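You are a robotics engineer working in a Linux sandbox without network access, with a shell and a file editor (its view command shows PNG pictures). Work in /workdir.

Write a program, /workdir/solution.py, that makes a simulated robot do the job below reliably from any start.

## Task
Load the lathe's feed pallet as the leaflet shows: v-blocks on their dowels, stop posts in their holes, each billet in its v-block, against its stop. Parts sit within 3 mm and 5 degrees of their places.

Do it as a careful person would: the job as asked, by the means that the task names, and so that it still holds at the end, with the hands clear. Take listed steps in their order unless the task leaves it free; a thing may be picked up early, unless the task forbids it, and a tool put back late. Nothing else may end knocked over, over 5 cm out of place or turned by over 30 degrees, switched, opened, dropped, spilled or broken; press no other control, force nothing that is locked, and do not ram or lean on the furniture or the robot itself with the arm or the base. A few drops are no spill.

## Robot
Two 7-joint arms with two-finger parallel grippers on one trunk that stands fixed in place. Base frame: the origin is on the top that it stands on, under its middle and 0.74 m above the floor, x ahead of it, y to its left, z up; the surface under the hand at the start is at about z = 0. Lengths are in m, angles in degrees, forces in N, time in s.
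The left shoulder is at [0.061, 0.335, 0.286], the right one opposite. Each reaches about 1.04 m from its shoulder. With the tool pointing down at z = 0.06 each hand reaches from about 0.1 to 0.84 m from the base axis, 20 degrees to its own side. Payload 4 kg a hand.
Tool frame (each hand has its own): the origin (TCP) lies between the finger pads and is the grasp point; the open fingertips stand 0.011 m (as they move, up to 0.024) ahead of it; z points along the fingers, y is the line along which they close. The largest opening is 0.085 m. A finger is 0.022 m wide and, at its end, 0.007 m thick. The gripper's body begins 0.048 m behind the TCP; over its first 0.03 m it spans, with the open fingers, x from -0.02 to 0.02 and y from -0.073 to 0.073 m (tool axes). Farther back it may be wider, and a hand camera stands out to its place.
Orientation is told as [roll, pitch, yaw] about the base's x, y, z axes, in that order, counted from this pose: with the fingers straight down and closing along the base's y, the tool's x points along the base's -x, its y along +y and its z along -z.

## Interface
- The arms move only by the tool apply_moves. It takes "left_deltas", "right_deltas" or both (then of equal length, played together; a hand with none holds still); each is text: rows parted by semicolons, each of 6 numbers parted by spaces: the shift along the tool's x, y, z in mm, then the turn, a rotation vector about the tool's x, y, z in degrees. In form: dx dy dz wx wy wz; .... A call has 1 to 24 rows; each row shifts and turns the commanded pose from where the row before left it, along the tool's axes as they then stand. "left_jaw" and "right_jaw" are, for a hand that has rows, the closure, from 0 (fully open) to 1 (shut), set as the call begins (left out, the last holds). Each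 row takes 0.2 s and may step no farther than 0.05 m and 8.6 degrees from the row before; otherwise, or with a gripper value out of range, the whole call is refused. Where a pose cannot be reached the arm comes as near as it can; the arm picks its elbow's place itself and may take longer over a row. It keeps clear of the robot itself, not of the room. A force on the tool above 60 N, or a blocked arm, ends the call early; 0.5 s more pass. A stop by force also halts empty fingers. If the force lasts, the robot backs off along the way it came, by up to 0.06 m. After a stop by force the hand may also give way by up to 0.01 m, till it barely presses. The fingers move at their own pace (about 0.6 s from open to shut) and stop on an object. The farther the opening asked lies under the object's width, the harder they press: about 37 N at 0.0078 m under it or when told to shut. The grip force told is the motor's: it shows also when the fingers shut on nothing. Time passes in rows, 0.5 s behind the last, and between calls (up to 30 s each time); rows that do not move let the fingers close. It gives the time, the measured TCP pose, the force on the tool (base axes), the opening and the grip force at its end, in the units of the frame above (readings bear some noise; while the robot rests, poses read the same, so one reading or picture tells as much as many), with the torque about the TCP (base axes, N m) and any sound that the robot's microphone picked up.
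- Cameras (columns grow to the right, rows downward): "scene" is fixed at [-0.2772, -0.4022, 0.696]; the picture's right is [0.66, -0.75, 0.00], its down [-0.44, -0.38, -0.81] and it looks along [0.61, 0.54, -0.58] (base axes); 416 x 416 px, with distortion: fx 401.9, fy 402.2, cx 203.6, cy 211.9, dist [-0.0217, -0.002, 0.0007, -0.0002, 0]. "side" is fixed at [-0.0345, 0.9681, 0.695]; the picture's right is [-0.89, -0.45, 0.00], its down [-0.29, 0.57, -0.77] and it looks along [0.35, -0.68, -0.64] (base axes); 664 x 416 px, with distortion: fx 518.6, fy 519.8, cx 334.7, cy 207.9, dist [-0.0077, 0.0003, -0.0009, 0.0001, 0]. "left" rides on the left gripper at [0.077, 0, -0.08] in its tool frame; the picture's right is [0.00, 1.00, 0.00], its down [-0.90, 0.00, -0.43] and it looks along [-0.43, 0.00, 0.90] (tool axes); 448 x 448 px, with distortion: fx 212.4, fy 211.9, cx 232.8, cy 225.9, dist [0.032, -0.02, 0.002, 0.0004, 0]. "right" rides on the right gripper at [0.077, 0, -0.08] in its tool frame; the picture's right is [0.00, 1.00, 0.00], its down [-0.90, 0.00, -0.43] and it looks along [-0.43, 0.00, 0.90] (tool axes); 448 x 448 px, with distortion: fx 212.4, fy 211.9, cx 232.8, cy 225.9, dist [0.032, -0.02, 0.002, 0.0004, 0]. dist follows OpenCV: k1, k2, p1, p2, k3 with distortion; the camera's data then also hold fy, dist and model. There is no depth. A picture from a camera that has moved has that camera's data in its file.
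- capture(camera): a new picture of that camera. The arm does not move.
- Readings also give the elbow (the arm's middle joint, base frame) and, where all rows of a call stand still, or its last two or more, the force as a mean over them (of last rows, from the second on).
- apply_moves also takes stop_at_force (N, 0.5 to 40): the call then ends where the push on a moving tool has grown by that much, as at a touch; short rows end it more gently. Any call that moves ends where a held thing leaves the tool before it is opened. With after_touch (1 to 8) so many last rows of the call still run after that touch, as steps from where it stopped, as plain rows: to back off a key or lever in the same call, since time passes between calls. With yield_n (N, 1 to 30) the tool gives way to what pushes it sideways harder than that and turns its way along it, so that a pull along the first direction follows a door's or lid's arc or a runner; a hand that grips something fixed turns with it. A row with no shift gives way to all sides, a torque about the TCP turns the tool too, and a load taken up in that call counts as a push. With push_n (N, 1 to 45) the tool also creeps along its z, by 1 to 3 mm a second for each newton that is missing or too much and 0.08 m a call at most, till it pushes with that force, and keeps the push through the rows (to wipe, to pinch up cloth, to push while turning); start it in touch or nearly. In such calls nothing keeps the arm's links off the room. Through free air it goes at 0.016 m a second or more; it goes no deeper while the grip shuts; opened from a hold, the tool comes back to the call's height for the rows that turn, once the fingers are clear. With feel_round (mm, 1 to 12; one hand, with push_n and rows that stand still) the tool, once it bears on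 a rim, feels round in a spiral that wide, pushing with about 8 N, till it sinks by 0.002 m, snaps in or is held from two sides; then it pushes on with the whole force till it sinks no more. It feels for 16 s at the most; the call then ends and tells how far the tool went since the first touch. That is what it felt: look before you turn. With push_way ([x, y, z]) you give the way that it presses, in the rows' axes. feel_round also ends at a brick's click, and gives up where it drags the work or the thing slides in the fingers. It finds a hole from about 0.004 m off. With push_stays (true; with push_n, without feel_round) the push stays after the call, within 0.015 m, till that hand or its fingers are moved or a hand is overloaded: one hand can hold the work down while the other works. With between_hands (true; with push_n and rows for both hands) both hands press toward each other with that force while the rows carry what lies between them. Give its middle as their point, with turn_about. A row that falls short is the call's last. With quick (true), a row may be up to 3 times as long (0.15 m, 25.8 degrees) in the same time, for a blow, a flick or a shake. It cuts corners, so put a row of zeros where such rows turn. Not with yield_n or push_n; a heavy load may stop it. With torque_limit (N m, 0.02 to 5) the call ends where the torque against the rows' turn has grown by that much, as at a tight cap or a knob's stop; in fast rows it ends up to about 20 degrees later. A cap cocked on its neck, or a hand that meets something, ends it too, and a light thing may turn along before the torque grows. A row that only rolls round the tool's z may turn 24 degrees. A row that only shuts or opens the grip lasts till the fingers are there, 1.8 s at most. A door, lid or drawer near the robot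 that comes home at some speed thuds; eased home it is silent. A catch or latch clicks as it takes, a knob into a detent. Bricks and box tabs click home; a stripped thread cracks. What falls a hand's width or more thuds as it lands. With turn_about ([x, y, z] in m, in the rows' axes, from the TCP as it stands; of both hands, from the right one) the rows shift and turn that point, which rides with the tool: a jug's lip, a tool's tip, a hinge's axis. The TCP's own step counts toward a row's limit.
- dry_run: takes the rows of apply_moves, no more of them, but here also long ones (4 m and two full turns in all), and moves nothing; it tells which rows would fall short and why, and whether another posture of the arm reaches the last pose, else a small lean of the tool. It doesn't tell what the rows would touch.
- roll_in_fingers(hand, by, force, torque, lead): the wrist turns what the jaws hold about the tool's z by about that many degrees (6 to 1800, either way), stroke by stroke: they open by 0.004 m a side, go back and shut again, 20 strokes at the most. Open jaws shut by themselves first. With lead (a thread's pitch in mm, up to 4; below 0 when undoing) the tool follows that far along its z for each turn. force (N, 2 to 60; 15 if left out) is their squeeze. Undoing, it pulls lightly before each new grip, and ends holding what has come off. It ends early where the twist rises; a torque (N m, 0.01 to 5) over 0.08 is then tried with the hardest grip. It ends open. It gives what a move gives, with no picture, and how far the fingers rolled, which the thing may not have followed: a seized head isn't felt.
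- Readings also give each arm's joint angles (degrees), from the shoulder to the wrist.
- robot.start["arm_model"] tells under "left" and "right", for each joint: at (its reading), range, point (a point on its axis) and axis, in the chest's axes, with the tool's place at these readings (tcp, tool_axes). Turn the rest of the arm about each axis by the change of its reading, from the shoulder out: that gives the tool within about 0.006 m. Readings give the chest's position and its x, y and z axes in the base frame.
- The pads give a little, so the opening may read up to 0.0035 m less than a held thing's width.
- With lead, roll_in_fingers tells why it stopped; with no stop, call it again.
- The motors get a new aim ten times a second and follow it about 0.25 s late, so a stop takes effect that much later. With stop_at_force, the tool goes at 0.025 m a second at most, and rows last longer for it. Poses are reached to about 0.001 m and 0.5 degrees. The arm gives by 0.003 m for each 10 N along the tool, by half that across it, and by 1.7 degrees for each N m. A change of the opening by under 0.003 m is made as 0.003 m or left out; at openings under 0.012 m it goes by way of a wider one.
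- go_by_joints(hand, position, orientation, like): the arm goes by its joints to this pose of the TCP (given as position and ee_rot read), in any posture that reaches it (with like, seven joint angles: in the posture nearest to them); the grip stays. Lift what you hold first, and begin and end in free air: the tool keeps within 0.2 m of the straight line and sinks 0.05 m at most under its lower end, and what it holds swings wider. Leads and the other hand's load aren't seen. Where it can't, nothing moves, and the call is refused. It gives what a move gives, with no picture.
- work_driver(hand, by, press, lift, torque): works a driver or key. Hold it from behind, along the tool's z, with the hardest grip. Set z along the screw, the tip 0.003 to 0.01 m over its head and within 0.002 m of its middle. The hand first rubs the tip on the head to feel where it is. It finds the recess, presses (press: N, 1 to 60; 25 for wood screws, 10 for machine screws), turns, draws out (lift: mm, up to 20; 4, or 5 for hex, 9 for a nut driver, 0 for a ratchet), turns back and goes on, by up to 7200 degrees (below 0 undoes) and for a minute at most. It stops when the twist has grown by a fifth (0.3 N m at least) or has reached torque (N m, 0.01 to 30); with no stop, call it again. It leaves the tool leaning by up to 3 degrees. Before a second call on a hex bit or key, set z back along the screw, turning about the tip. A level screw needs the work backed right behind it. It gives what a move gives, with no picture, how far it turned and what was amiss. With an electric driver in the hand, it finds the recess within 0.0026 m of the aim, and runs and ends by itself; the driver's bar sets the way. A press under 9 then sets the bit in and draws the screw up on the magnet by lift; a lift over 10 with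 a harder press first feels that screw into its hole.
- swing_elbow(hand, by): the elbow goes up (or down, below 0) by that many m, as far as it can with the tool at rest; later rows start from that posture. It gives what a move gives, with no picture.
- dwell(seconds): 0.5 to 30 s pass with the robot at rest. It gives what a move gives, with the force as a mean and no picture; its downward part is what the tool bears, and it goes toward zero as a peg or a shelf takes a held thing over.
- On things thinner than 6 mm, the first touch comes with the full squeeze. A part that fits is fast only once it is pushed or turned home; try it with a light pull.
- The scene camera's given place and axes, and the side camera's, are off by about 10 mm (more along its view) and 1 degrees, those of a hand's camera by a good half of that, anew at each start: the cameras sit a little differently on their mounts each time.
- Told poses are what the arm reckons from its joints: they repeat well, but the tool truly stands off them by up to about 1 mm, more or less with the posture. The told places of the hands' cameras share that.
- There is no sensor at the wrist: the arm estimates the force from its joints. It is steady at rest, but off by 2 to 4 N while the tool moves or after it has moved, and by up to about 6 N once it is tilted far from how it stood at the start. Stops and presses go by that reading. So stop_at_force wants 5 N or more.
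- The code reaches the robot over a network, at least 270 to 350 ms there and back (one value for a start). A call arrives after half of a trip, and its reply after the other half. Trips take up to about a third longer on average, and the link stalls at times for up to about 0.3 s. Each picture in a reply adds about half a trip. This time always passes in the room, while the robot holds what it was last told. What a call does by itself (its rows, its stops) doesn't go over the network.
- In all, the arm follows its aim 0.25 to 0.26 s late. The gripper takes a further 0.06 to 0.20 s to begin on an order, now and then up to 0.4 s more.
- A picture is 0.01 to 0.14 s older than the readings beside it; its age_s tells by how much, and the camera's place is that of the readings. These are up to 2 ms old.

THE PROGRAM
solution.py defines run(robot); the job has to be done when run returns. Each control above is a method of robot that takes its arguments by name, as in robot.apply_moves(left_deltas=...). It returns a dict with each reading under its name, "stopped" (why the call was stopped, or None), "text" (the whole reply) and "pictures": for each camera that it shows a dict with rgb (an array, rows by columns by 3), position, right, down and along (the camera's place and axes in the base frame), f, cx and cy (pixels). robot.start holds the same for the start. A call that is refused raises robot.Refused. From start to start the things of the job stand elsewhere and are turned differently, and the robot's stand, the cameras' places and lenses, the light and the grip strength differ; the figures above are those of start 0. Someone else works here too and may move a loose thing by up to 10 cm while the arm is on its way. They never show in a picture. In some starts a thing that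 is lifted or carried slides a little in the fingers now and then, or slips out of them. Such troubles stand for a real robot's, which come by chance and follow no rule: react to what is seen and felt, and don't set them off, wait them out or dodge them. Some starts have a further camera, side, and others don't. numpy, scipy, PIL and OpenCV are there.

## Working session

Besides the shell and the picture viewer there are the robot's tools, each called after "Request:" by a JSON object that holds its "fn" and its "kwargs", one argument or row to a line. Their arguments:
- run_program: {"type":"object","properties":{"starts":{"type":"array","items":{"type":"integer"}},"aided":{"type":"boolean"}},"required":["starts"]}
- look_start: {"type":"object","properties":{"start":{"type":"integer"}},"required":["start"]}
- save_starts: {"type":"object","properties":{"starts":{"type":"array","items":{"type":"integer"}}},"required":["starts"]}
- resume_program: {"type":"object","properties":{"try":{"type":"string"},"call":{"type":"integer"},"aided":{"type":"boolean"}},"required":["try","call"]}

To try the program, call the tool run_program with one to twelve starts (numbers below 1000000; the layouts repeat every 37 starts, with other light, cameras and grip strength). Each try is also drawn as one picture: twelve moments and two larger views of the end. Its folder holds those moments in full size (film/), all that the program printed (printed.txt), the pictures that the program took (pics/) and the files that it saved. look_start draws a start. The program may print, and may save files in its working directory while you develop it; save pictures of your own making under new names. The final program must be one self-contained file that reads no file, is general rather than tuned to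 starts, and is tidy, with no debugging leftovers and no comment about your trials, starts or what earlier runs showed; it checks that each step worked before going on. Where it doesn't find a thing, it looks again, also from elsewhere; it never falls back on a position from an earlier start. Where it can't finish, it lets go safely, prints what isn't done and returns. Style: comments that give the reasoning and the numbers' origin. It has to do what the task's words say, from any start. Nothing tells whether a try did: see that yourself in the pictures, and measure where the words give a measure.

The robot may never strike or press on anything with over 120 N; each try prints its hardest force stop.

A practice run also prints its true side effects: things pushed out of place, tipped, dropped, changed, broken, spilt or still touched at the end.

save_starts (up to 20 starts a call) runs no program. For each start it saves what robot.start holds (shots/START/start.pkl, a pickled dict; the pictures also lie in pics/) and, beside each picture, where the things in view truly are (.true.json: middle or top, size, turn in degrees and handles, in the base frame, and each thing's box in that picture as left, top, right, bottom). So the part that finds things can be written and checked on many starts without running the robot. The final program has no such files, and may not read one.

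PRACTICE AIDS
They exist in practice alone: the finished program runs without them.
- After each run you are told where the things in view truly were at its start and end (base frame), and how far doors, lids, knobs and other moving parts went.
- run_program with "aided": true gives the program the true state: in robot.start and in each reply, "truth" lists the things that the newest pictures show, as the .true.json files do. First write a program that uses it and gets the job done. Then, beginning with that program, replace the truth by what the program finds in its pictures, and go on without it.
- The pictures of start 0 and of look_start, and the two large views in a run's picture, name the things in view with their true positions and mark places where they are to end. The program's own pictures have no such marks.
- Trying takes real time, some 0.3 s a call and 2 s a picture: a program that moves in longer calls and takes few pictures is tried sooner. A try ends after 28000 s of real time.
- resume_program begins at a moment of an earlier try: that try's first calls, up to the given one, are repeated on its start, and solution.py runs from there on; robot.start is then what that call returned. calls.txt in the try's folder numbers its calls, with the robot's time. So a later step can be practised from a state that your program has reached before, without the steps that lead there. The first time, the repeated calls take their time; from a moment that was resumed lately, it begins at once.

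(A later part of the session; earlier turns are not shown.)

View /workdir/dev/side0.png

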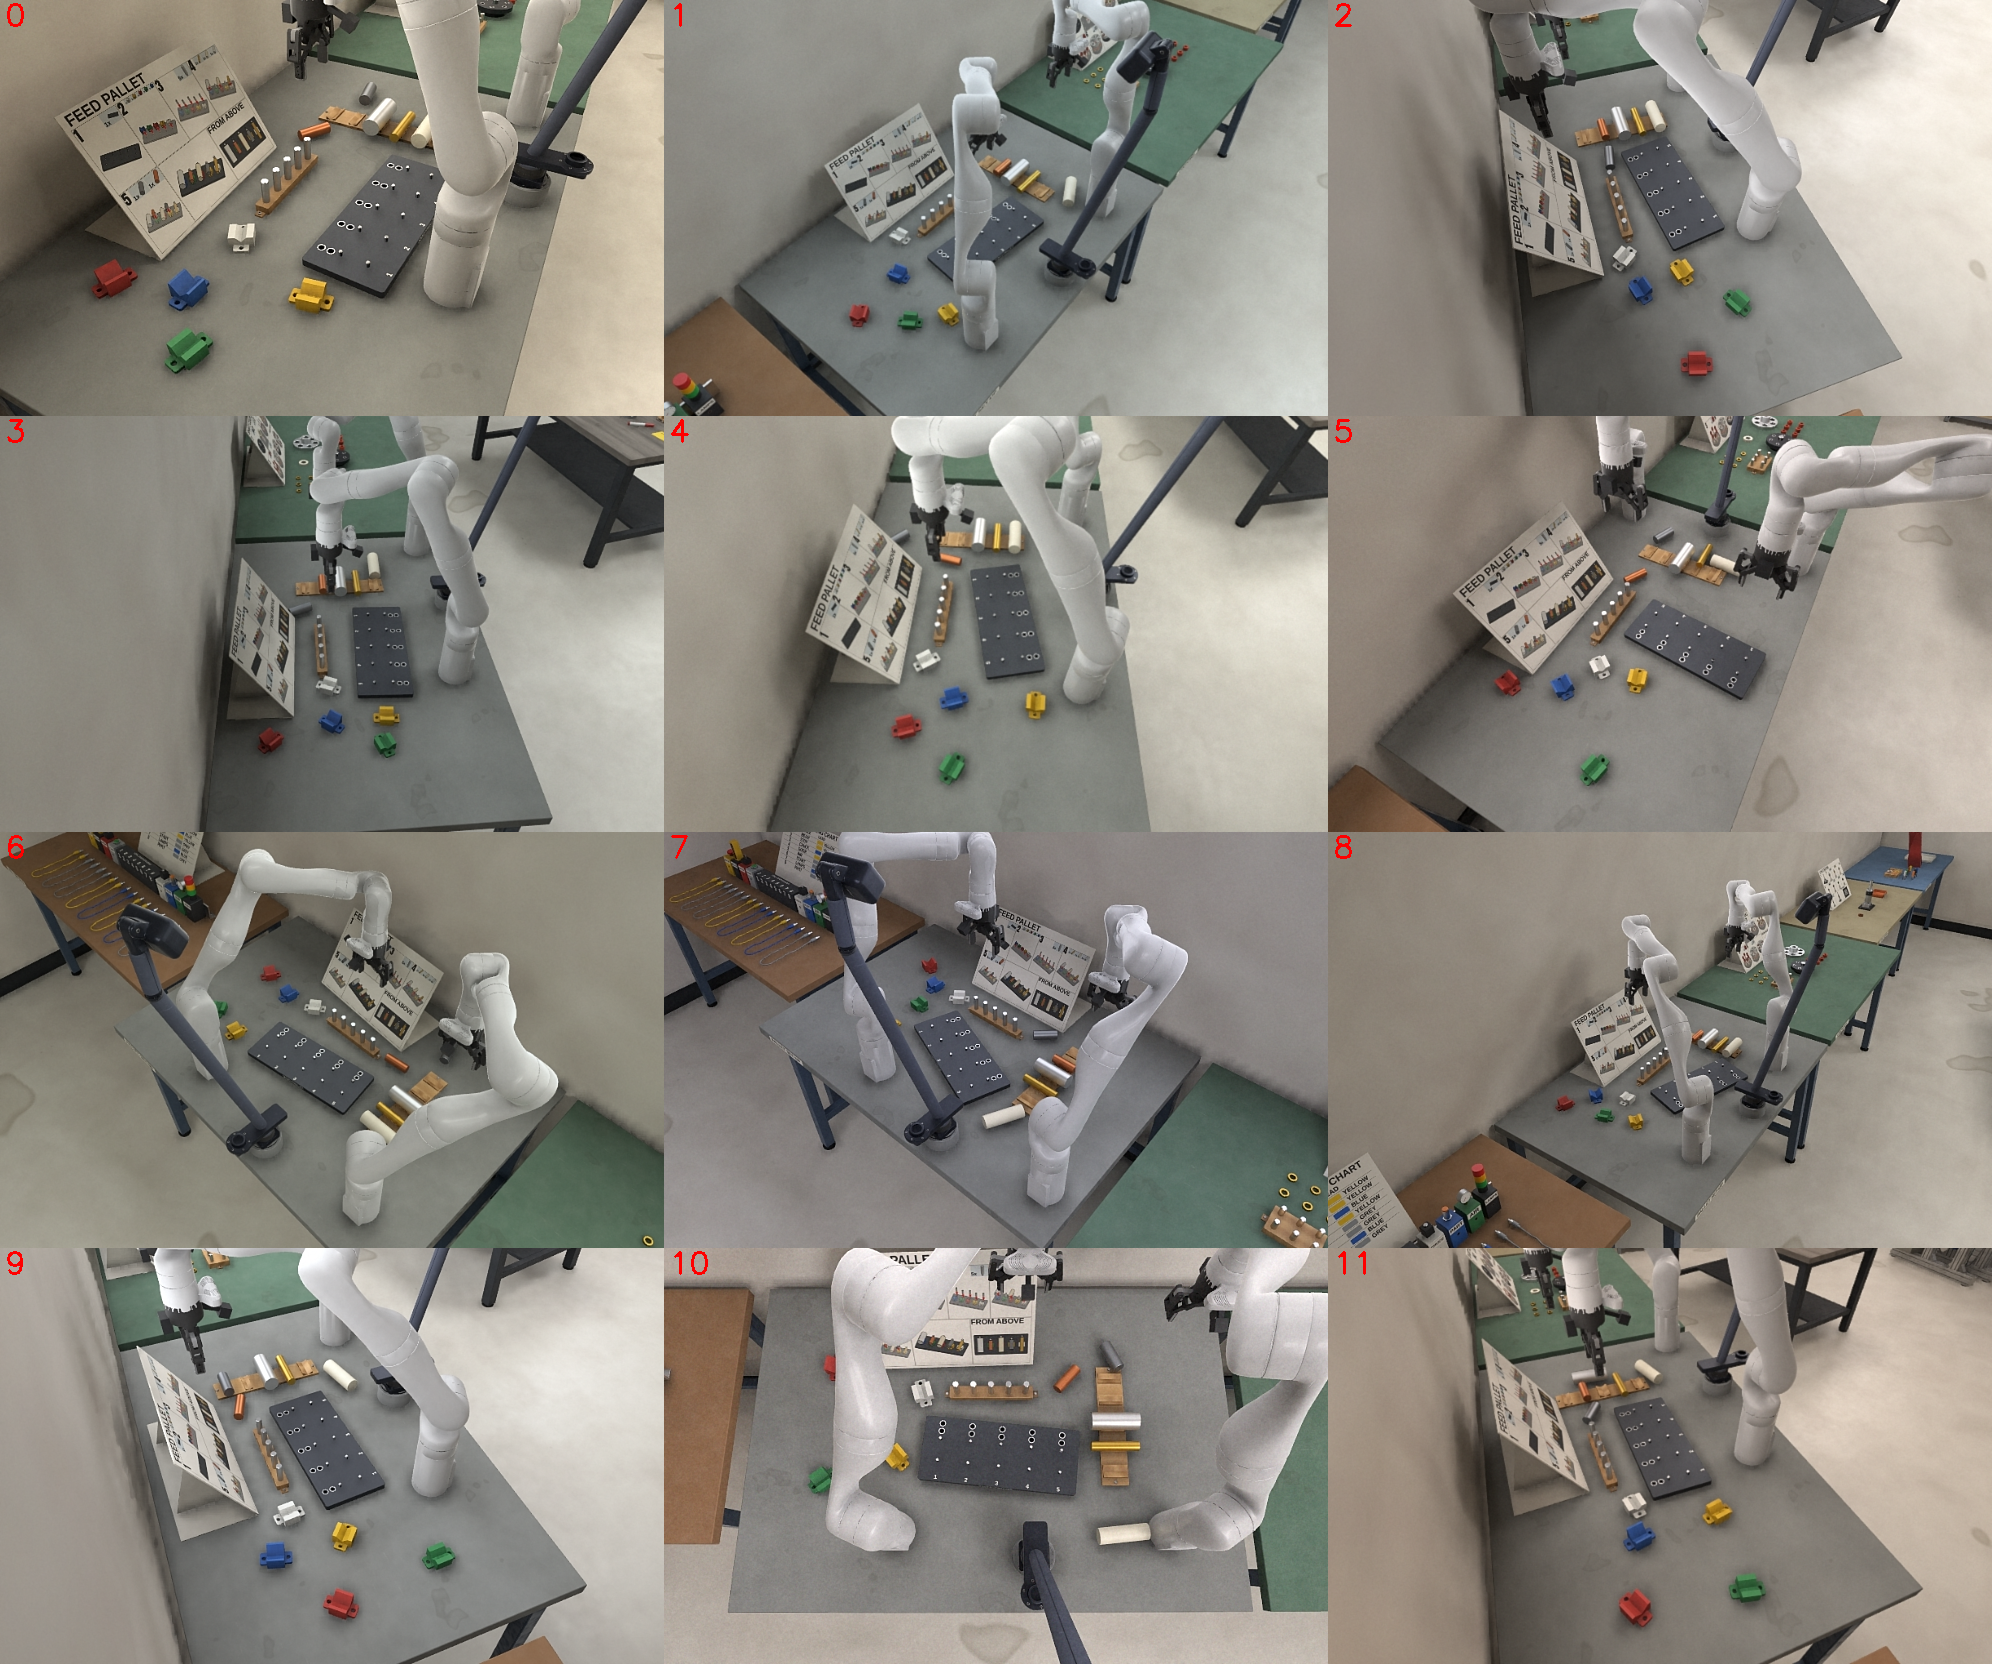

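```bash
cd /workdir
cat > dev/base.py <<'E'
import numpy as np, pickle, cv2
from scipy.spatial.transform import Rotation as Rot
R0=np.diag([-1.,1,-1])
def rpy2R(e): return Rot.from_euler('xyz',e,degrees=True).as_matrix()@R0
def down(yaw,tilt=0):
    return Rot.from_euler('z',yaw,degrees=True).as_matrix()@Rot.from_euler('y',-tilt,degrees=True).as_matrix()@R0
class Bot:
    def __init__(s,robot):
        s.r=robot; s.last=robot.start; s.shots=[]
    def pose(s,h): return np.array(s.last[h+'_position']),rpy2R(s.last[h+'_ee_rot'])
    def rows(s,h,p,R,step=0.04,astep=8):
        p0,Ra=s.pose(h); rv=Rot.from_matrix(Ra.T@R).as_rotvec()
        n=int(max(1,np.ceil(np.linalg.norm(p-p0)/step),np.ceil(np.degrees(np.linalg.norm(rv))/astep)))
        out=[];Rc=Ra
        for i in range(n):
            d=Rc.T@(p-p0)/n*1000; out.append(np.r_[d,np.degrees(rv)/n]); Rc=Rc@Rot.from_rotvec(rv/n).as_matrix()
        return out
    def go(s,h,p,R,jaw=None,step=0.04,**kw):
        rows=s.rows(h,np.array(p,float),R,step)
        for i in range(0,len(rows),24):
            a={h+'_deltas':';'.join(' '.join('%.3f'%v for v in r) for r in rows[i:i+24])}
            if jaw is not None: a[h+'_jaw']=jaw
            s.last=s.r.apply_moves(**a,**kw)
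        return s.last
    def snap(s,h,tag=''):
        r=s.r.capture(camera=h); s.shots.append((tag,h,r)); return r
    def save(s,name='shots.pkl'): pickle.dump(s.shots,open(name,'wb'))
E
cat dev/base.py > solution.py; cat >> solution.py <<'E'
def run(robot):
    import time,os
    b=Bot(robot); print(os.getcwd()); print(robot.start.keys()); print(robot.start.get('truth'))
    print([m for m in dir(robot) if not m.startswith('_')])
    r=b.go('left',[0.42,0.28,0.25],down(0,20)); print(r['text']); print(r.keys(), r['pictures'].keys())
    r=b.snap('left','leaf'); print(r['text']); print(r.keys())
    for y in (0.36,0.27,0.16):
        for z,x in((0.20,0.53),(0.10,0.47)):
            r=b.go('left',[x,y,z+0.02],down(0,15)); print(r['left_position'],r['stopped'],r['time']); b.snap('left','leaf')
    b.go('left',[0.35,0.25,0.2],down(0,0)); b.snap('left','pallet')
    print(robot.dry_run(left_deltas='0 0 0 0 0 -90'))
    print(robot.dry_run(left_deltas='0 0 0 0 0 90'))
    print(robot.dry_run(left_deltas='-700 0 0 0 0 0'))
    b.save()
E
```

```text
(no output)
```

Request:
{"fn": "run_program", "kwargs": {
  "starts": [0],
  "aided": true
}}

```text
start 0: the program ran to its end; ended at 20 s after 19 calls; force stops 0; side effects: none; picture: runs/004_start0/film.png
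truly, at the start (base frame, m): pallet plate middle [0.226, 0.211, 0.015], turned -93.0 degrees; blue v-block middle [0.459, 0.548, 0.017], turned -5.0 degrees; stop post middle [0.465, 0.288, 0.038], turned -90.0 degrees; aluminium billet middle [0.38, -0.11, 0.034], turned -90.0 degrees; green v-block middle [0.382, 0.645, 0.013], turned -13.0 degrees; stop post middle [0.465, 0.244, 0.038], turned -90.0 degrees; copper billet middle [0.51, -0.001, 0.014], turned -122.0 degrees; red v-block middle [0.592, 0.589, 0.016], turned -19.0 degrees; stop post middle [0.465, 0.2, 0.038], turned -90.0 degrees; nylon billet middle [0.256, -0.11, 0.031], turned -90.0 degrees; yellow v-block middle [0.263, 0.466, 0.014], turned -79.0 degrees; stop post middle [0.465, 0.156, 0.038], turned -90.0 degrees; steel billet middle [0.47, -0.241, 0.016], turned 100.0 degrees; white v-block middle [0.455, 0.393, 0.012], turned 30.0 degrees; stop post middle [0.465, 0.112, 0.038], turned -90.0 degrees; brass billet middle [0.318, -0.11, 0.022], turned -90.0 degrees
truly, at the end (base frame, m): pallet plate middle [0.226, 0.211, 0.015], turned -93.0 degrees; blue v-block middle [0.459, 0.548, 0.017], turned -5.0 degrees; stop post middle [0.465, 0.288, 0.038], turned -90.0 degrees; aluminium billet middle [0.38, -0.11, 0.034], turned -90.0 degrees; green v-block middle [0.382, 0.645, 0.013], turned -13.0 degrees; stop post middle [0.465, 0.244, 0.038], turned -90.0 degrees; copper billet middle [0.51, -0.001, 0.014], turned -122.0 degrees; red v-block middle [0.592, 0.589, 0.016], turned -19.0 degrees; stop post middle [0.465, 0.2, 0.038], turned -90.0 degrees; nylon billet middle [0.256, -0.11, 0.031], turned -90.0 degrees; yellow v-block middle [0.263, 0.466, 0.014], turned -79.0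 degrees; stop post middle [0.465, 0.156, 0.038], turned -90.0 degrees; steel billet middle [0.47, -0.241, 0.016], turned 100.0 degrees; white v-block middle [0.455, 0.393, 0.012], turned 30.0 degrees; stop post middle [0.465, 0.112, 0.038], turned -90.0 degrees; brass billet middle [0.318, -0.11, 0.022], turned -90.0 degrees
st pose from here)', 'left hand would fall short': 'row 1 (row 1: joint 4 at its end (1 is at the shoulder); short by 0.293 m and 0.0 degrees; no clear posture reaches the last pose from here)', 'truth': [{'name': 'pallet plate', 'centre': [0.226, 0.211, 0.015], 'size': [0.392, 0.166, 0.03], 'yaw': -93.0, 'tilt': 0, 'foot_top_z': [0.0, 0.03]}, {'name': 'blue v-block', 'centre': [0.459, 0.548, 0.017], 'size': [0.048, 0.074, 0.033], 'yaw': -5.0, 'tilt': 0, 'foot_top_z': [0.0, 0.033]}, {'name': 'stop post', 'centre': [0.465, 0.288, 0.038], 'size': [0.016, 0.016, 0.065], 'yaw': -90.0, 'tilt': 0, 'foot_top_z': [0.005, 0.07]}, {'name': 'aluminium billet', 'centre': [0.38, -0.11, 0.034], 'size': [0.12, 0.045, 0.045], 'yaw': -90.0, 'tilt': 0, 'foot_top_z': [0.012, 0.057]}, {'name': 'green v-block', 'centre': [0.382, 0.645, 0.013], 'size': [0.048, 0.074, 0.026], 'yaw': -13.0, 'tilt': 0, 'foot_top_z': [0.0, 0.026]}, {'name': 'stop post', 'centre': [0.465, 0.244, 0.038], 'size': [0.016, 0.016, 0.065], 'yaw': -90.0, 'tilt': 0, 'foot_top_z': [0.005, 0.07]}, {'name': 'copper billet', 'centre': [0.51, -0.001, 0.014], 'size': [0.08, 0.028, 0.028], 'yaw': -122.0, 'tilt': 0, 'foot_top_z': [0.0, 0.028]}, {'name': 'red v-block', 'centre': [0.592, 0.589, 0.016], 'size': [0.048, 0.074, 0.031], 'yaw': -19.0, 'tilt': 0, 'foot_top_z': [0.0, 0.031]}, {'name': 'stop post', 'centre': [0.465, 0.2, 0.038], 'size': [0.016, 0.016, 0.065], 'yaw': -90.0, 'tilt': 0, 'foot_top_z': [0.005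, 0.07]}, {'name': 'nylon billet', 'centre': [0.256, -0.11, 0.031], 'size': [0.12, 0.04, 0.04], 'yaw': -90.0, 'tilt': 0, 'foot_top_z': [0.011, 0.051]}, {'name': 'yellow v-block', 'centre': [0.263, 0.466, 0.014], 'size': [0.048, 0.074, 0.028], 'yaw': -79.0, 'tilt': 0, 'foot_top_z': [0.0, 0.028]}, {'name': 'stop post', 'centre': [0.465, 0.156, 0.038], 'size': [0.016, 0.016, 0.065], 'yaw': -90.0, 'tilt': 0, 'foot_top_z': [0.005, 0.07]}, {'name': 'steel billet', 'centre': [0.47, -0.241, 0.016], 'size': [0.08, 0.032, 0.032], 'yaw': 100.0, 'tilt': 0, 'foot_top_z': [0.0, 0.032]}, {'name': 'white v-block', 'centre': [0.455, 0.393, 0.012], 'size': [0.048, 0.074, 0.025], 'yaw': 30.0, 'tilt': 0, 'foot_top_z': [0.0, 0.025]}, {'name': 'stop post', 'centre': [0.465, 0.112, 0.038], 'size': [0.016, 0.016, 0.065], 'yaw': -90.0, 'tilt': 0, 'foot_top_z': [0.005, 0.07]}, {'name': 'brass billet', 'centre': [0.318, -0.11, 0.022], 'size': [0.12, 0.025, 0.025], 'yaw': -90.0, 'tilt': 0, 'foot_top_z': [0.01, 0.035]}], 'pictures': {}}
```

```bash
cd /workdir; ls runs/004_start0 runs/004_start0/pics; cat runs/004_start0/calls.txt | cut -c1-200; cut -c1-420 runs/004_start0/printed.txt
```

```text
runs/004_start0:
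calls.txt
film
film.png
pics
printed.txt
shots.pkl
solution.py

runs/004_start0/pics:
000_left.json
000_left.png
000_right.json
000_right.png
000_scene.json
000_scene.png
000_side.json
000_side.png
002_left.json
002_left.png
005_left.json
005_left.png
007_left.json
007_left.png
010_left.json
010_left.png
012_left.json
012_left.png
014_left.json
014_left.png
017_left.json
017_left.png
019_left.json
019_left.png
1 2.5 s apply_moves
2 2.8 s capture
3 5.3 s apply_moves
4 5.6 s capture
5 8.1 s apply_moves
6 8.4 s capture
7 10.4 s apply_moves
8 10.7 s capture
9 12.3 s apply_moves
10 12.6 s capture
11 14.6 s apply_moves
12 15.0 s capture
13 16.5 s apply_moves
14 16.9 s capture
15 18.9 s apply_moves
16 19.2 s capture
17 19.6 s dry_run
18 20.0 s dry_run
19 20.3 s dry_run
/workdir/runs/004_start0
dict_keys(['stopped', 'text', 'time', 'left_position', 'left_ee_rot', 'left_ft_force', 'left_torque', 'left_finger_gap', 'left_grasp_force', 'left_joint angles', 'left_elbow', 'right_position', 'right_ee_rot', 'right_ft_force', 'right_torque', 'right_finger_gap', 'right_grasp_force', 'right_joint angles', 'right_elbow', 'chest position', 'chest axes', 'truth', 'pictures', 'arm_model'])
[{'name': 'pallet plate', 'centre': [0.226, 0.211, 0.015], 'size': [0.392, 0.166, 0.03], 'yaw': -93.0, 'tilt': 0, 'foot_top_z': [0.0, 0.03]}, {'name': 'blue v-block', 'centre': [0.459, 0.548, 0.017], 'size': [0.048, 0.074, 0.033], 'yaw': -5.0, 'tilt': 0, 'foot_top_z': [0.0, 0.033]}, {'name': 'stop post', 'centre': [0.465, 0.288, 0.038], 'size': [0.016, 0.016, 0.065], 'yaw': -90.0, 'tilt': 0, 'foot_top_z': [0.005, 0.0
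['Refused', 'start']
time: 2.5
left_position: [0.4209, 0.2787, 0.2497]
left_ee_rot: [-0.2, -19.9, 0.1]
left_ft_force: [-0.9, -1.7, -1.6]
left_torque: [0.31, -0.03, -0.04]
left_finger_gap: 0.0853
left_grasp_force: 0.0
left_joint angles: [-16.8, -0.2, -27.3, 122.0, 5.3, 38.6, 165.9]
left_elbow: [0.0538, 0.3351, 0.7071]
right_position: [0.4207, -0.1863, 0.3238]
right_ee_rot: [0.1, 0.0, -0.2]
right_ft_force: [-0.1, 0.2, 0.1]
right_torque: [-0.03, 0.04, -0.01]
right_finger_gap: 0.0853
right_grasp_force: 0.1
right_joint angles: [-20.4, 19.1, -57.3, 89.6, 16.2, 80.2, 141.6]
right_elbow: [0.1807, -0.384, 0.685]
left joints allow a turn about the tool's z of: [10.0, -340.0]
chest position: [-0.0001, -0.0001, 0.2857]
chest axes: [[1.0, 0.0, 0.0], [0.0, 1.0, 0.0], [0.0, 0.0, 1.0]]
dict_keys(['stopped', 'text', 'time', 'left_position', 'left_ee_rot', 'left_ft_force', 'left_torque', 'left_finger_gap', 'left_grasp_force', 'left_joint angles', 'left_elbow', 'right_position', 'right_ee_rot', 'right_ft_force', 'right_torque', 'right_finger_gap', 'right_grasp_force', 'right_joint angles', 'right_elbow', "left joints allow a turn about the tool's z of", 'chest position', 'chest axes', 'truth', 'pictur
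taken
dict_keys(['stopped', 'text', 'taken', 'truth', 'pictures'])
[0.5293, 0.3607, 0.2214] None 5.3
[0.471, 0.3603, 0.1186] None 8.1
[0.5294, 0.2695, 0.2213] None 10.4
[0.47, 0.2702, 0.1194] None 12.3
[0.5306, 0.1602, 0.22] None 14.6
[0.4697, 0.1603, 0.1197] None 16.5
{'stopped': None, 'text': 'every row is in reach', 'every row is in reach': '', 'truth': [{'name': 'pallet plate', 'centre': [0.226, 0.211, 0.015], 'size': [0.392, 0.166, 0.03], 'yaw': -93.0, 'tilt': 0, 'foot_top_z': [0.0, 0.03]}, {'name': 'blue v-block', 'centre': [0.459, 0.548, 0.017], 'size': [0.048, 0.074, 0.033], 'yaw': -5.0, 'tilt': 0, 'foot_top_z': [0.0, 0.033]}, {'name': 'stop post', 'centre': [0.465, 0.288, 
{'stopped': None, 'text': 'every row is in reach', 'every row is in reach': '', 'truth': [{'name': 'pallet plate', 'centre': [0.226, 0.211, 0.015], 'size': [0.392, 0.166, 0.03], 'yaw': -93.0, 'tilt': 0, 'foot_top_z': [0.0, 0.03]}, {'name': 'blue v-block', 'centre': [0.459, 0.548, 0.017], 'size': [0.048, 0.074, 0.033], 'yaw': -5.0, 'tilt': 0, 'foot_top_z': [0.0, 0.033]}, {'name': 'stop post', 'centre': [0.465, 0.288, 
{'stopped': None, 'text': 'left hand would fall short: row 1 (row 1: joint 4 at its end (1 is at the shoulder); short by 0.293 m and 0.0 degrees; no clear posture reaches the last pose from here)', 'left hand would fall short': 'row 1 (row 1: joint 4 at its end (1 is at the shoulder); short by 0.293 m and 0.0 degrees; no clear posture reaches the last pose from here)', 'truth': [{'name': 'pallet plate', 'centre': [0.
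```

```bash
cd /workdir; cat > dev/mont.py <<'E'
import cv2,sys,numpy as np
def mont(ims,cols,scale=1,out='dev/a.png',labels=None):
    o=[]
    for i,a in enumerate(ims):
        if isinstance(a,str): a=cv2.imread(a)
        a=cv2.resize(a,None,fx=scale,fy=scale,interpolation=cv2.INTER_CUBIC if scale>1 else cv2.INTER_AREA)
        if labels: cv2.putText(a,str(labels[i]),(3,16),0,0.55,(0,0,255),2)
        o.append(a)
    H=max(a.shape[0] for a in o);W=max(a.shape[1] for a in o)
    o=[cv2.copyMakeBorder(a,0,H-a.shape[0],0,W-a.shape[1],0) for a in o]
    while len(o)%cols:o.append(np.zeros_like(o[0]))
    cv2.imwrite(out,np.vstack([np.hstack(o[i:i+cols]) for i in range(0,len(o),cols)]))
if __name__=='__main__':
    f=sys.argv[3:]; mont(f,int(sys.argv[1]),float(sys.argv[2]),labels=[x.split('/')[-1][:-4] for x in f])
E
python3 -c "
import cv2,sys
sys.path.insert(0,'dev')
from mont import mont
mont([cv2.rotate(cv2.imread(f'runs/004_start0/pics/{n}_left.png'),cv2.ROTATE_180) for n in ['005','007','010','012','014','017']],3,1.45)
"
```

```text
(no output)
```

View /workdir/dev/a.png

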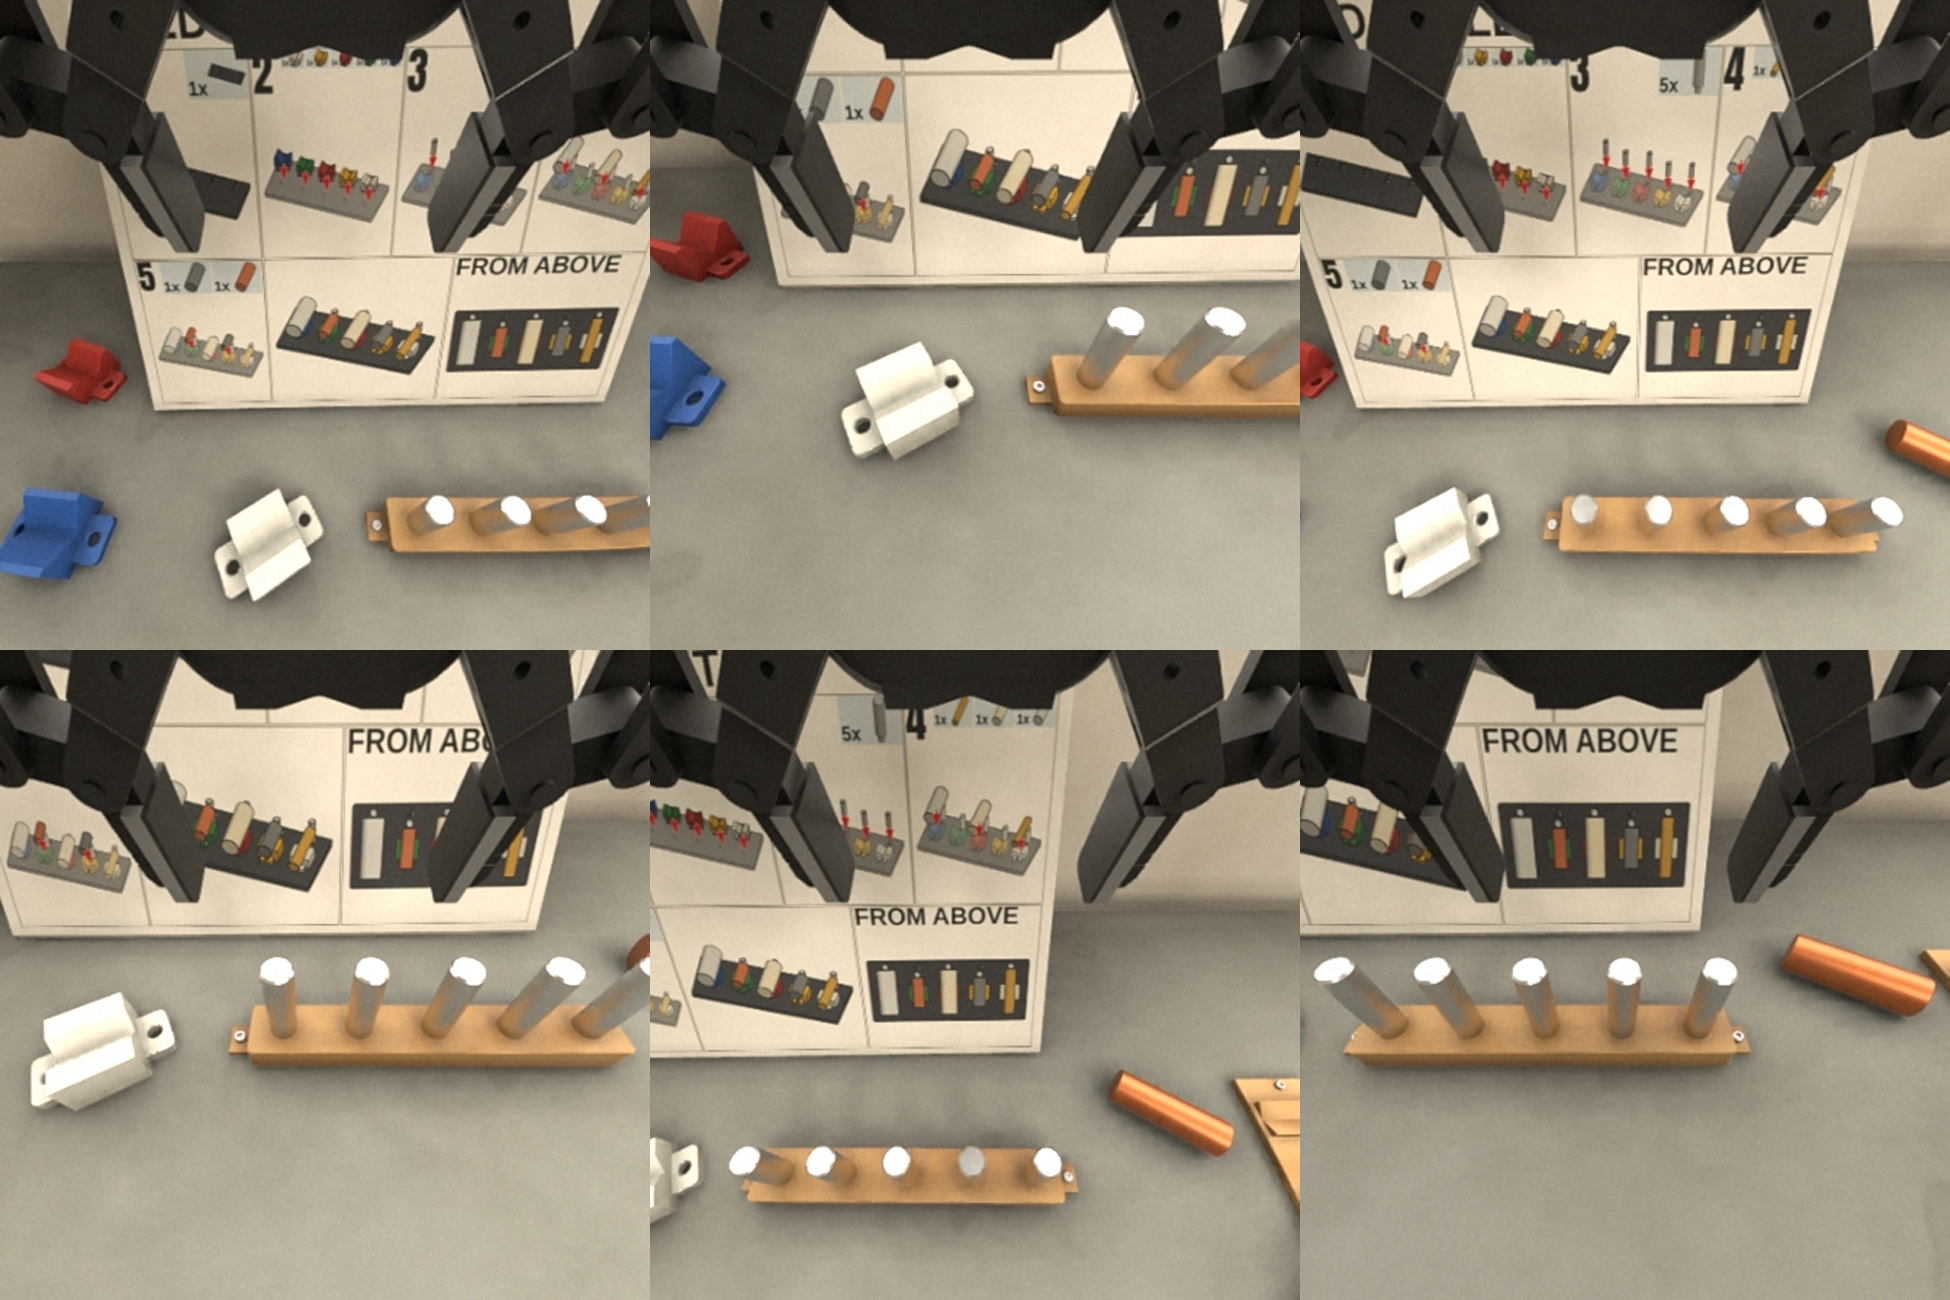

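```bash
cd /workdir; cat > dev/cam.py <<'E'
import numpy as np,cv2,json,glob,pickle
class Cam:
    def __init__(s,p):
        s.p=np.array(p['position'],float); M=np.array([p['right'],p['down'],p['along']],float).T
        u,_,vt=np.linalg.svd(M); s.R=u@vt
        s.K=np.array([[p['f'],0,p['cx']],[0,p.get('fy',p['f']),p['cy']],[0,0,1]]); s.d=np.array(p.get('dist',[0]*5),float); s.rgb=p.get('rgb')
    def proj(s,X):
        X=np.asarray(X,float); c=(X.reshape(-1,3)-s.p)@s.R; x=c[:,0]/c[:,2];y=c[:,1]/c[:,2]; r=x*x+y*y;k1,k2,p1,p2,k3=s.d
        g=1+k1*r+k2*r*r; xd=x*g+2*p1*x*y+p2*(r+2*x*x); yd=y*g+p1*(r+2*y*y)+2*p2*x*y
        o=np.c_[s.K[0,0]*xd+s.K[0,2],s.K[1,1]*yd+s.K[1,2]]; o[(c[:,2]<0.01)|(r>2.6)]=-1e4
        return o.reshape(X.shape[:-1]+(2,))
    def ray(s,uv):
        n=cv2.undistortPoints(np.array(uv,float).reshape(-1,1,2),s.K,s.d).reshape(-1,2); d=np.c_[n,np.ones(len(n))]@s.R.T
        return d/np.linalg.norm(d,axis=1)[:,None]
    def hit(s,uv,z):
        d=s.ray(uv); return s.p+d*((z-s.p[2])/d[:,2])[:,None]
    def warp(s,X):
        m=s.proj(X).astype(np.float32); return cv2.remap(s.rgb,m[...,0],m[...,1],cv2.INTER_CUBIC)
def tri(obs):
    A=np.zeros((3,3));b=np.zeros(3)
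    for c,uv in obs:
        d=c.ray(uv)[0];P=np.eye(3)-np.outer(d,d);A+=P;b+=P@c.p
    return np.linalg.solve(A,b)
def load(path):
    j=json.load(open(path[:-4]+'.json')); j['rgb']=cv2.imread(path)[...,::-1].copy(); return Cam(j)
def truth(s):
    T={}
    for f in glob.glob(f'shots/{s}/pics/*.true.json'):
        for t in json.load(open(f))['things']: T[(t['name'],tuple(t['centre']))]=t
    return list(T.values())
E
python3 - <<'E'
import sys; sys.path.insert(0,'dev')
from cam import *
from mont import mont
L=lambda n:load(f'runs/004_start0/pics/{n}_left.png')
f=lambda x,y,i,j:[447-(x-650*i)/1.45,447-(y-650*j)/1.45]
side=load('shots/0/pics/000_side.png')
BL=tri([(L('005'),f(155,409,0,0)),(L('010'),f(1357,407,2,0)),(L('012'),f(12,936,0,1))])
BR=tri([(L('005'),f(604,401,0,0)),(L('010'),f(1807,403,2,0)),(L('017'),f(1701,930,2,1)),(L('014'),f(1041,1052,1,1))])
print(BL,BR, side.hit([[387/2.4,625/2.4]],0))
# top corners lie in the same y planes
for uv,y in (([132/2.4,281/2.4],BL[1]),([516/2.4,106/2.4],BR[1])):
    d=side.ray(uv)[0]; print(side.p+d*(y-side.p[1])/d[1])
E
```

```text
[0.55994137 0.50687659 0.00503871] [0.56570905 0.08475191 0.00548091] [[0.55890507 0.51205642 0.        ]]
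[0.71883615 0.50687659 0.25845683]
[0.7151713  0.08475191 0.22684807]
```

```bash
cd /workdir; python3 - <<'E'
import sys; sys.path.insert(0,'dev')
from cam import *
from mont import mont
ims=[]
for s in range(37):
    T=truth(s); P=np.array(sorted(t['centre'] for t in T if t['name']=='stop post')); c=P.mean(0); c[2]=0
    ey=(P[-1]-P[0]); ey/=np.linalg.norm(ey); ex=np.cross(ey,[0,0,1])
    up=ex*np.sin(np.radians(32))+np.array([0,0,1])*np.cos(np.radians(32))
    u,v=np.meshgrid(np.linspace(0.20,-0.125,390),np.linspace(0.135,0.0,162))
    X=c+0.097*ex+u[...,None]*ey+v[...,None]*up
    best=None
    for n in ('left','right','side','scene'):
        C=load(f'shots/{s}/pics/000_{n}.png'); w=C.warp(X)
        g=cv2.cvtColor(w,cv2.COLOR_RGB2GRAY).astype(np.float32)
        roi=g[40:150,220:380]
        sc=np.abs(cv2.Sobel(cv2.GaussianBlur(roi,(0,0),1),cv2.CV_32F,1,0)).mean()*(roi>70).mean()
        if best is None or sc>best[0]: best=(sc,w[...,::-1])
    ims.append(best[1])
mont(ims,5,1,labels=list(range(37)))
E
```

```text
(no output)
```

View /workdir/dev/a.png

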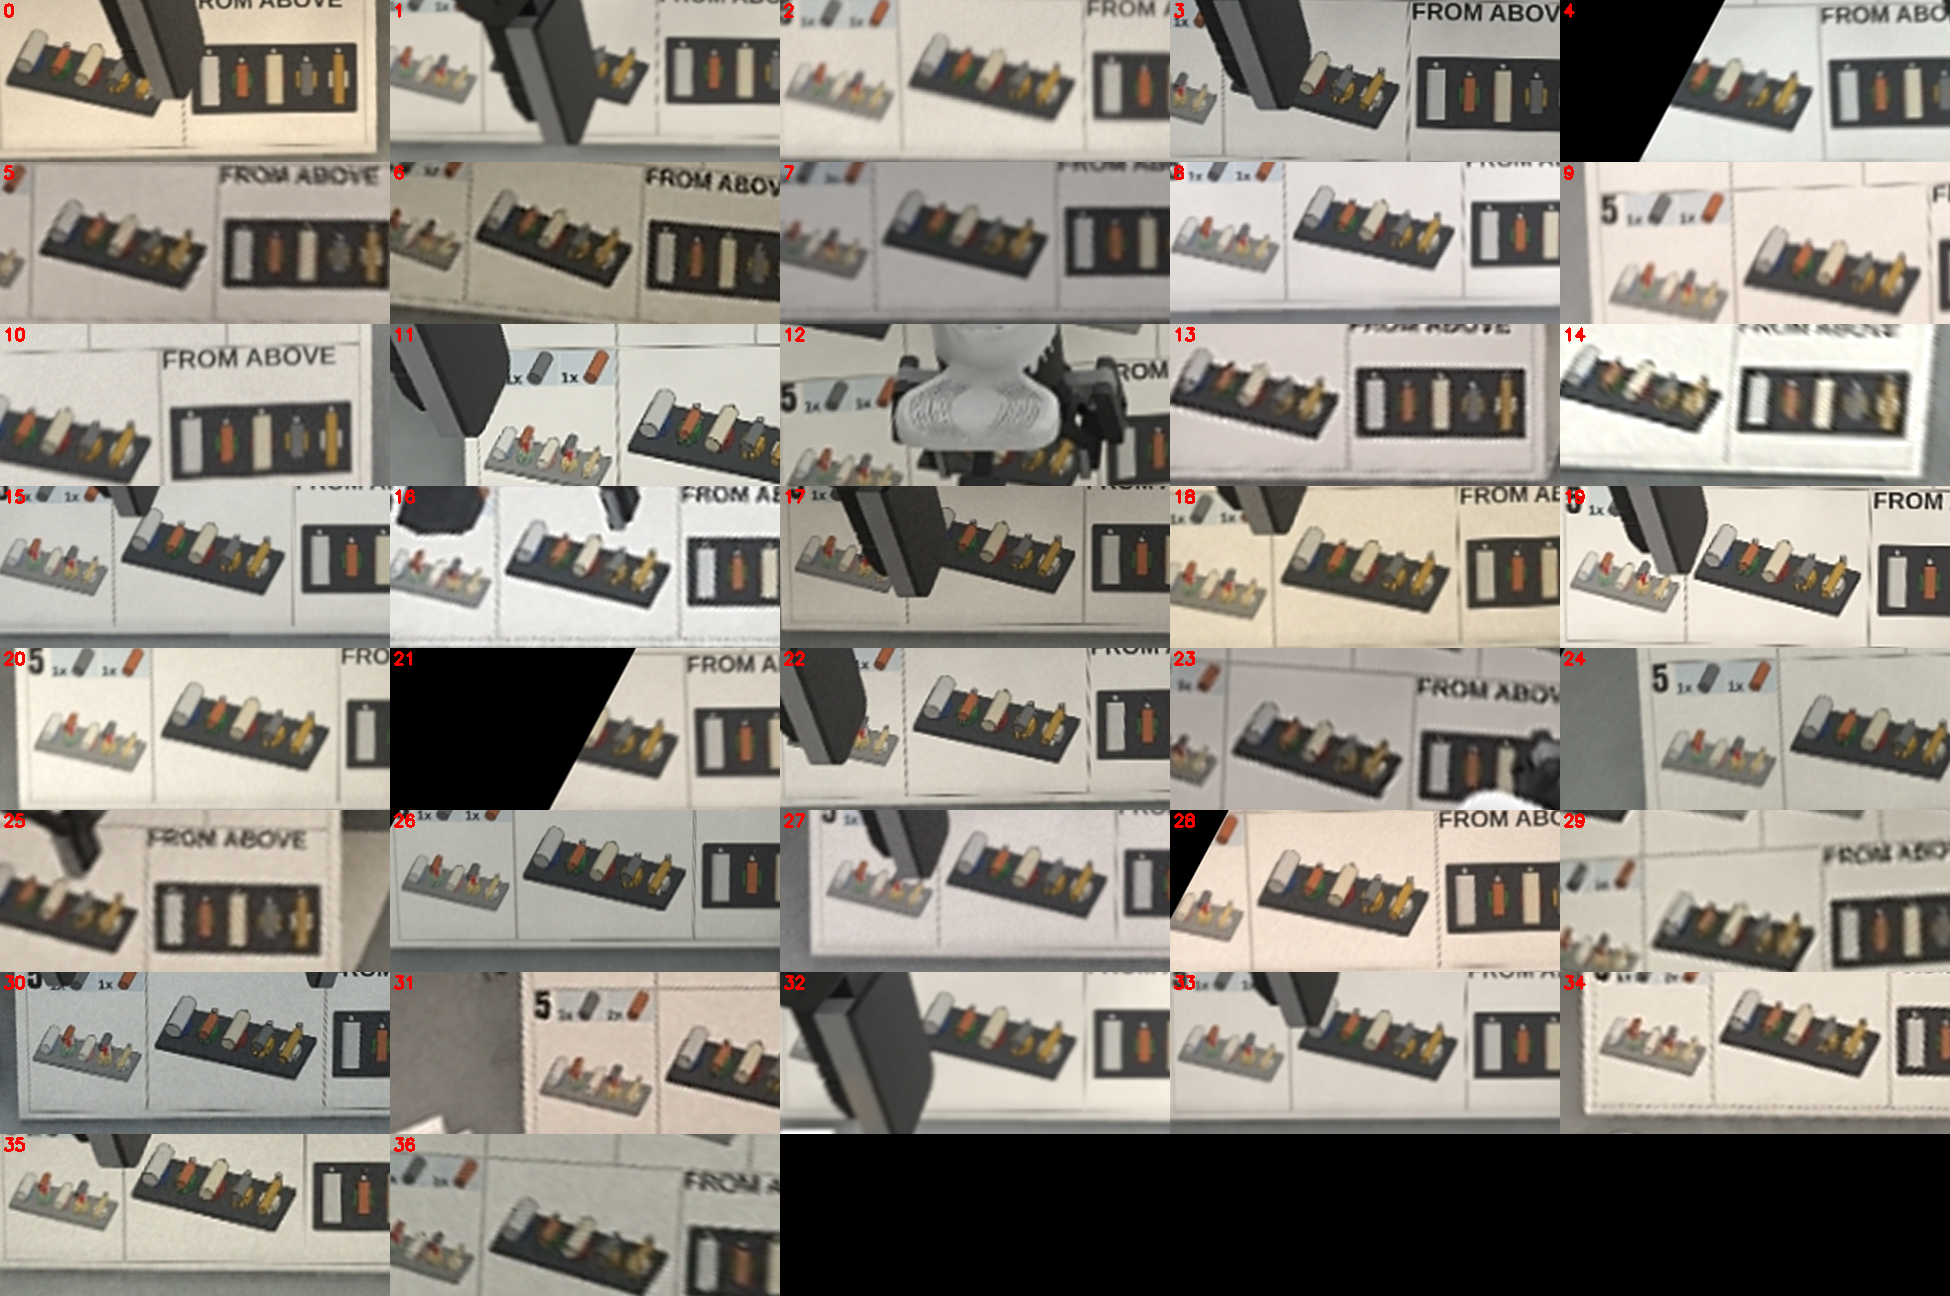

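```bash
cd /workdir
cat dev/base.py > solution.py; cat >> solution.py <<'E'
def run(robot):
    b=Bot(robot)
    def look(target,yaw,tilt,dist,tag,h='left'):
        R=down(yaw,tilt); al=R@np.array([-0.431,0,0.9024]); al=R@np.array([-0.25,0,0.968])
        p=np.array(target)-al*dist-R@np.array([0.077,0,-0.08])
        r=b.go(h,p,R); r=b.go(h,p,R); b.snap(h,tag); b.shots[-1][2]['pose']=b.pose(h); b.shots[-1][2]['q']=r[h+'_joint angles']; print(tag,np.round(p,4),r[h+'_position'],r[h+'_ee_rot'],r['stopped'],len(r['pictures']))
    b.go('right',[0.35,-0.35,0.3],down(0))
    for yaw,tilt,d,y in[(0,0,0.3,0.21),(0,-15,0.2,0.21),(0,0,0.16,0.32),(0,0,0.16,0.1),(30,0,0.2,0.21),(80,0,0.2,0.21),(80,20,0.2,0.15),(130,0,0.22,0.21),(170,0,0.2,0.21),(170,0,0.15,0.3)]:
        look([0.24,y,0.015],yaw,tilt,d,'pallet')
    b.go('left',[0.3,0.4,0.2],down(90))
    for n,c,yw in[('yellow',[0.263,0.466],11),('green',[0.382,0.645],77),('blue',[0.459,0.548],85),('white',[0.455,0.393],120),('red',[0.592,0.589],71)]:
        for dy,t in((0,-10),(0,25),(90,-10),(90,25)):
            if n in('red','white','blue') and dy==90: dy=-75
            p,R=b.pose('left'); b.go('left',[p[0],p[1],0.16],R)
            look(c+[0.015],yw+dy,t,0.16,n)
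    b.save()
E
```

```text
(no output)
```

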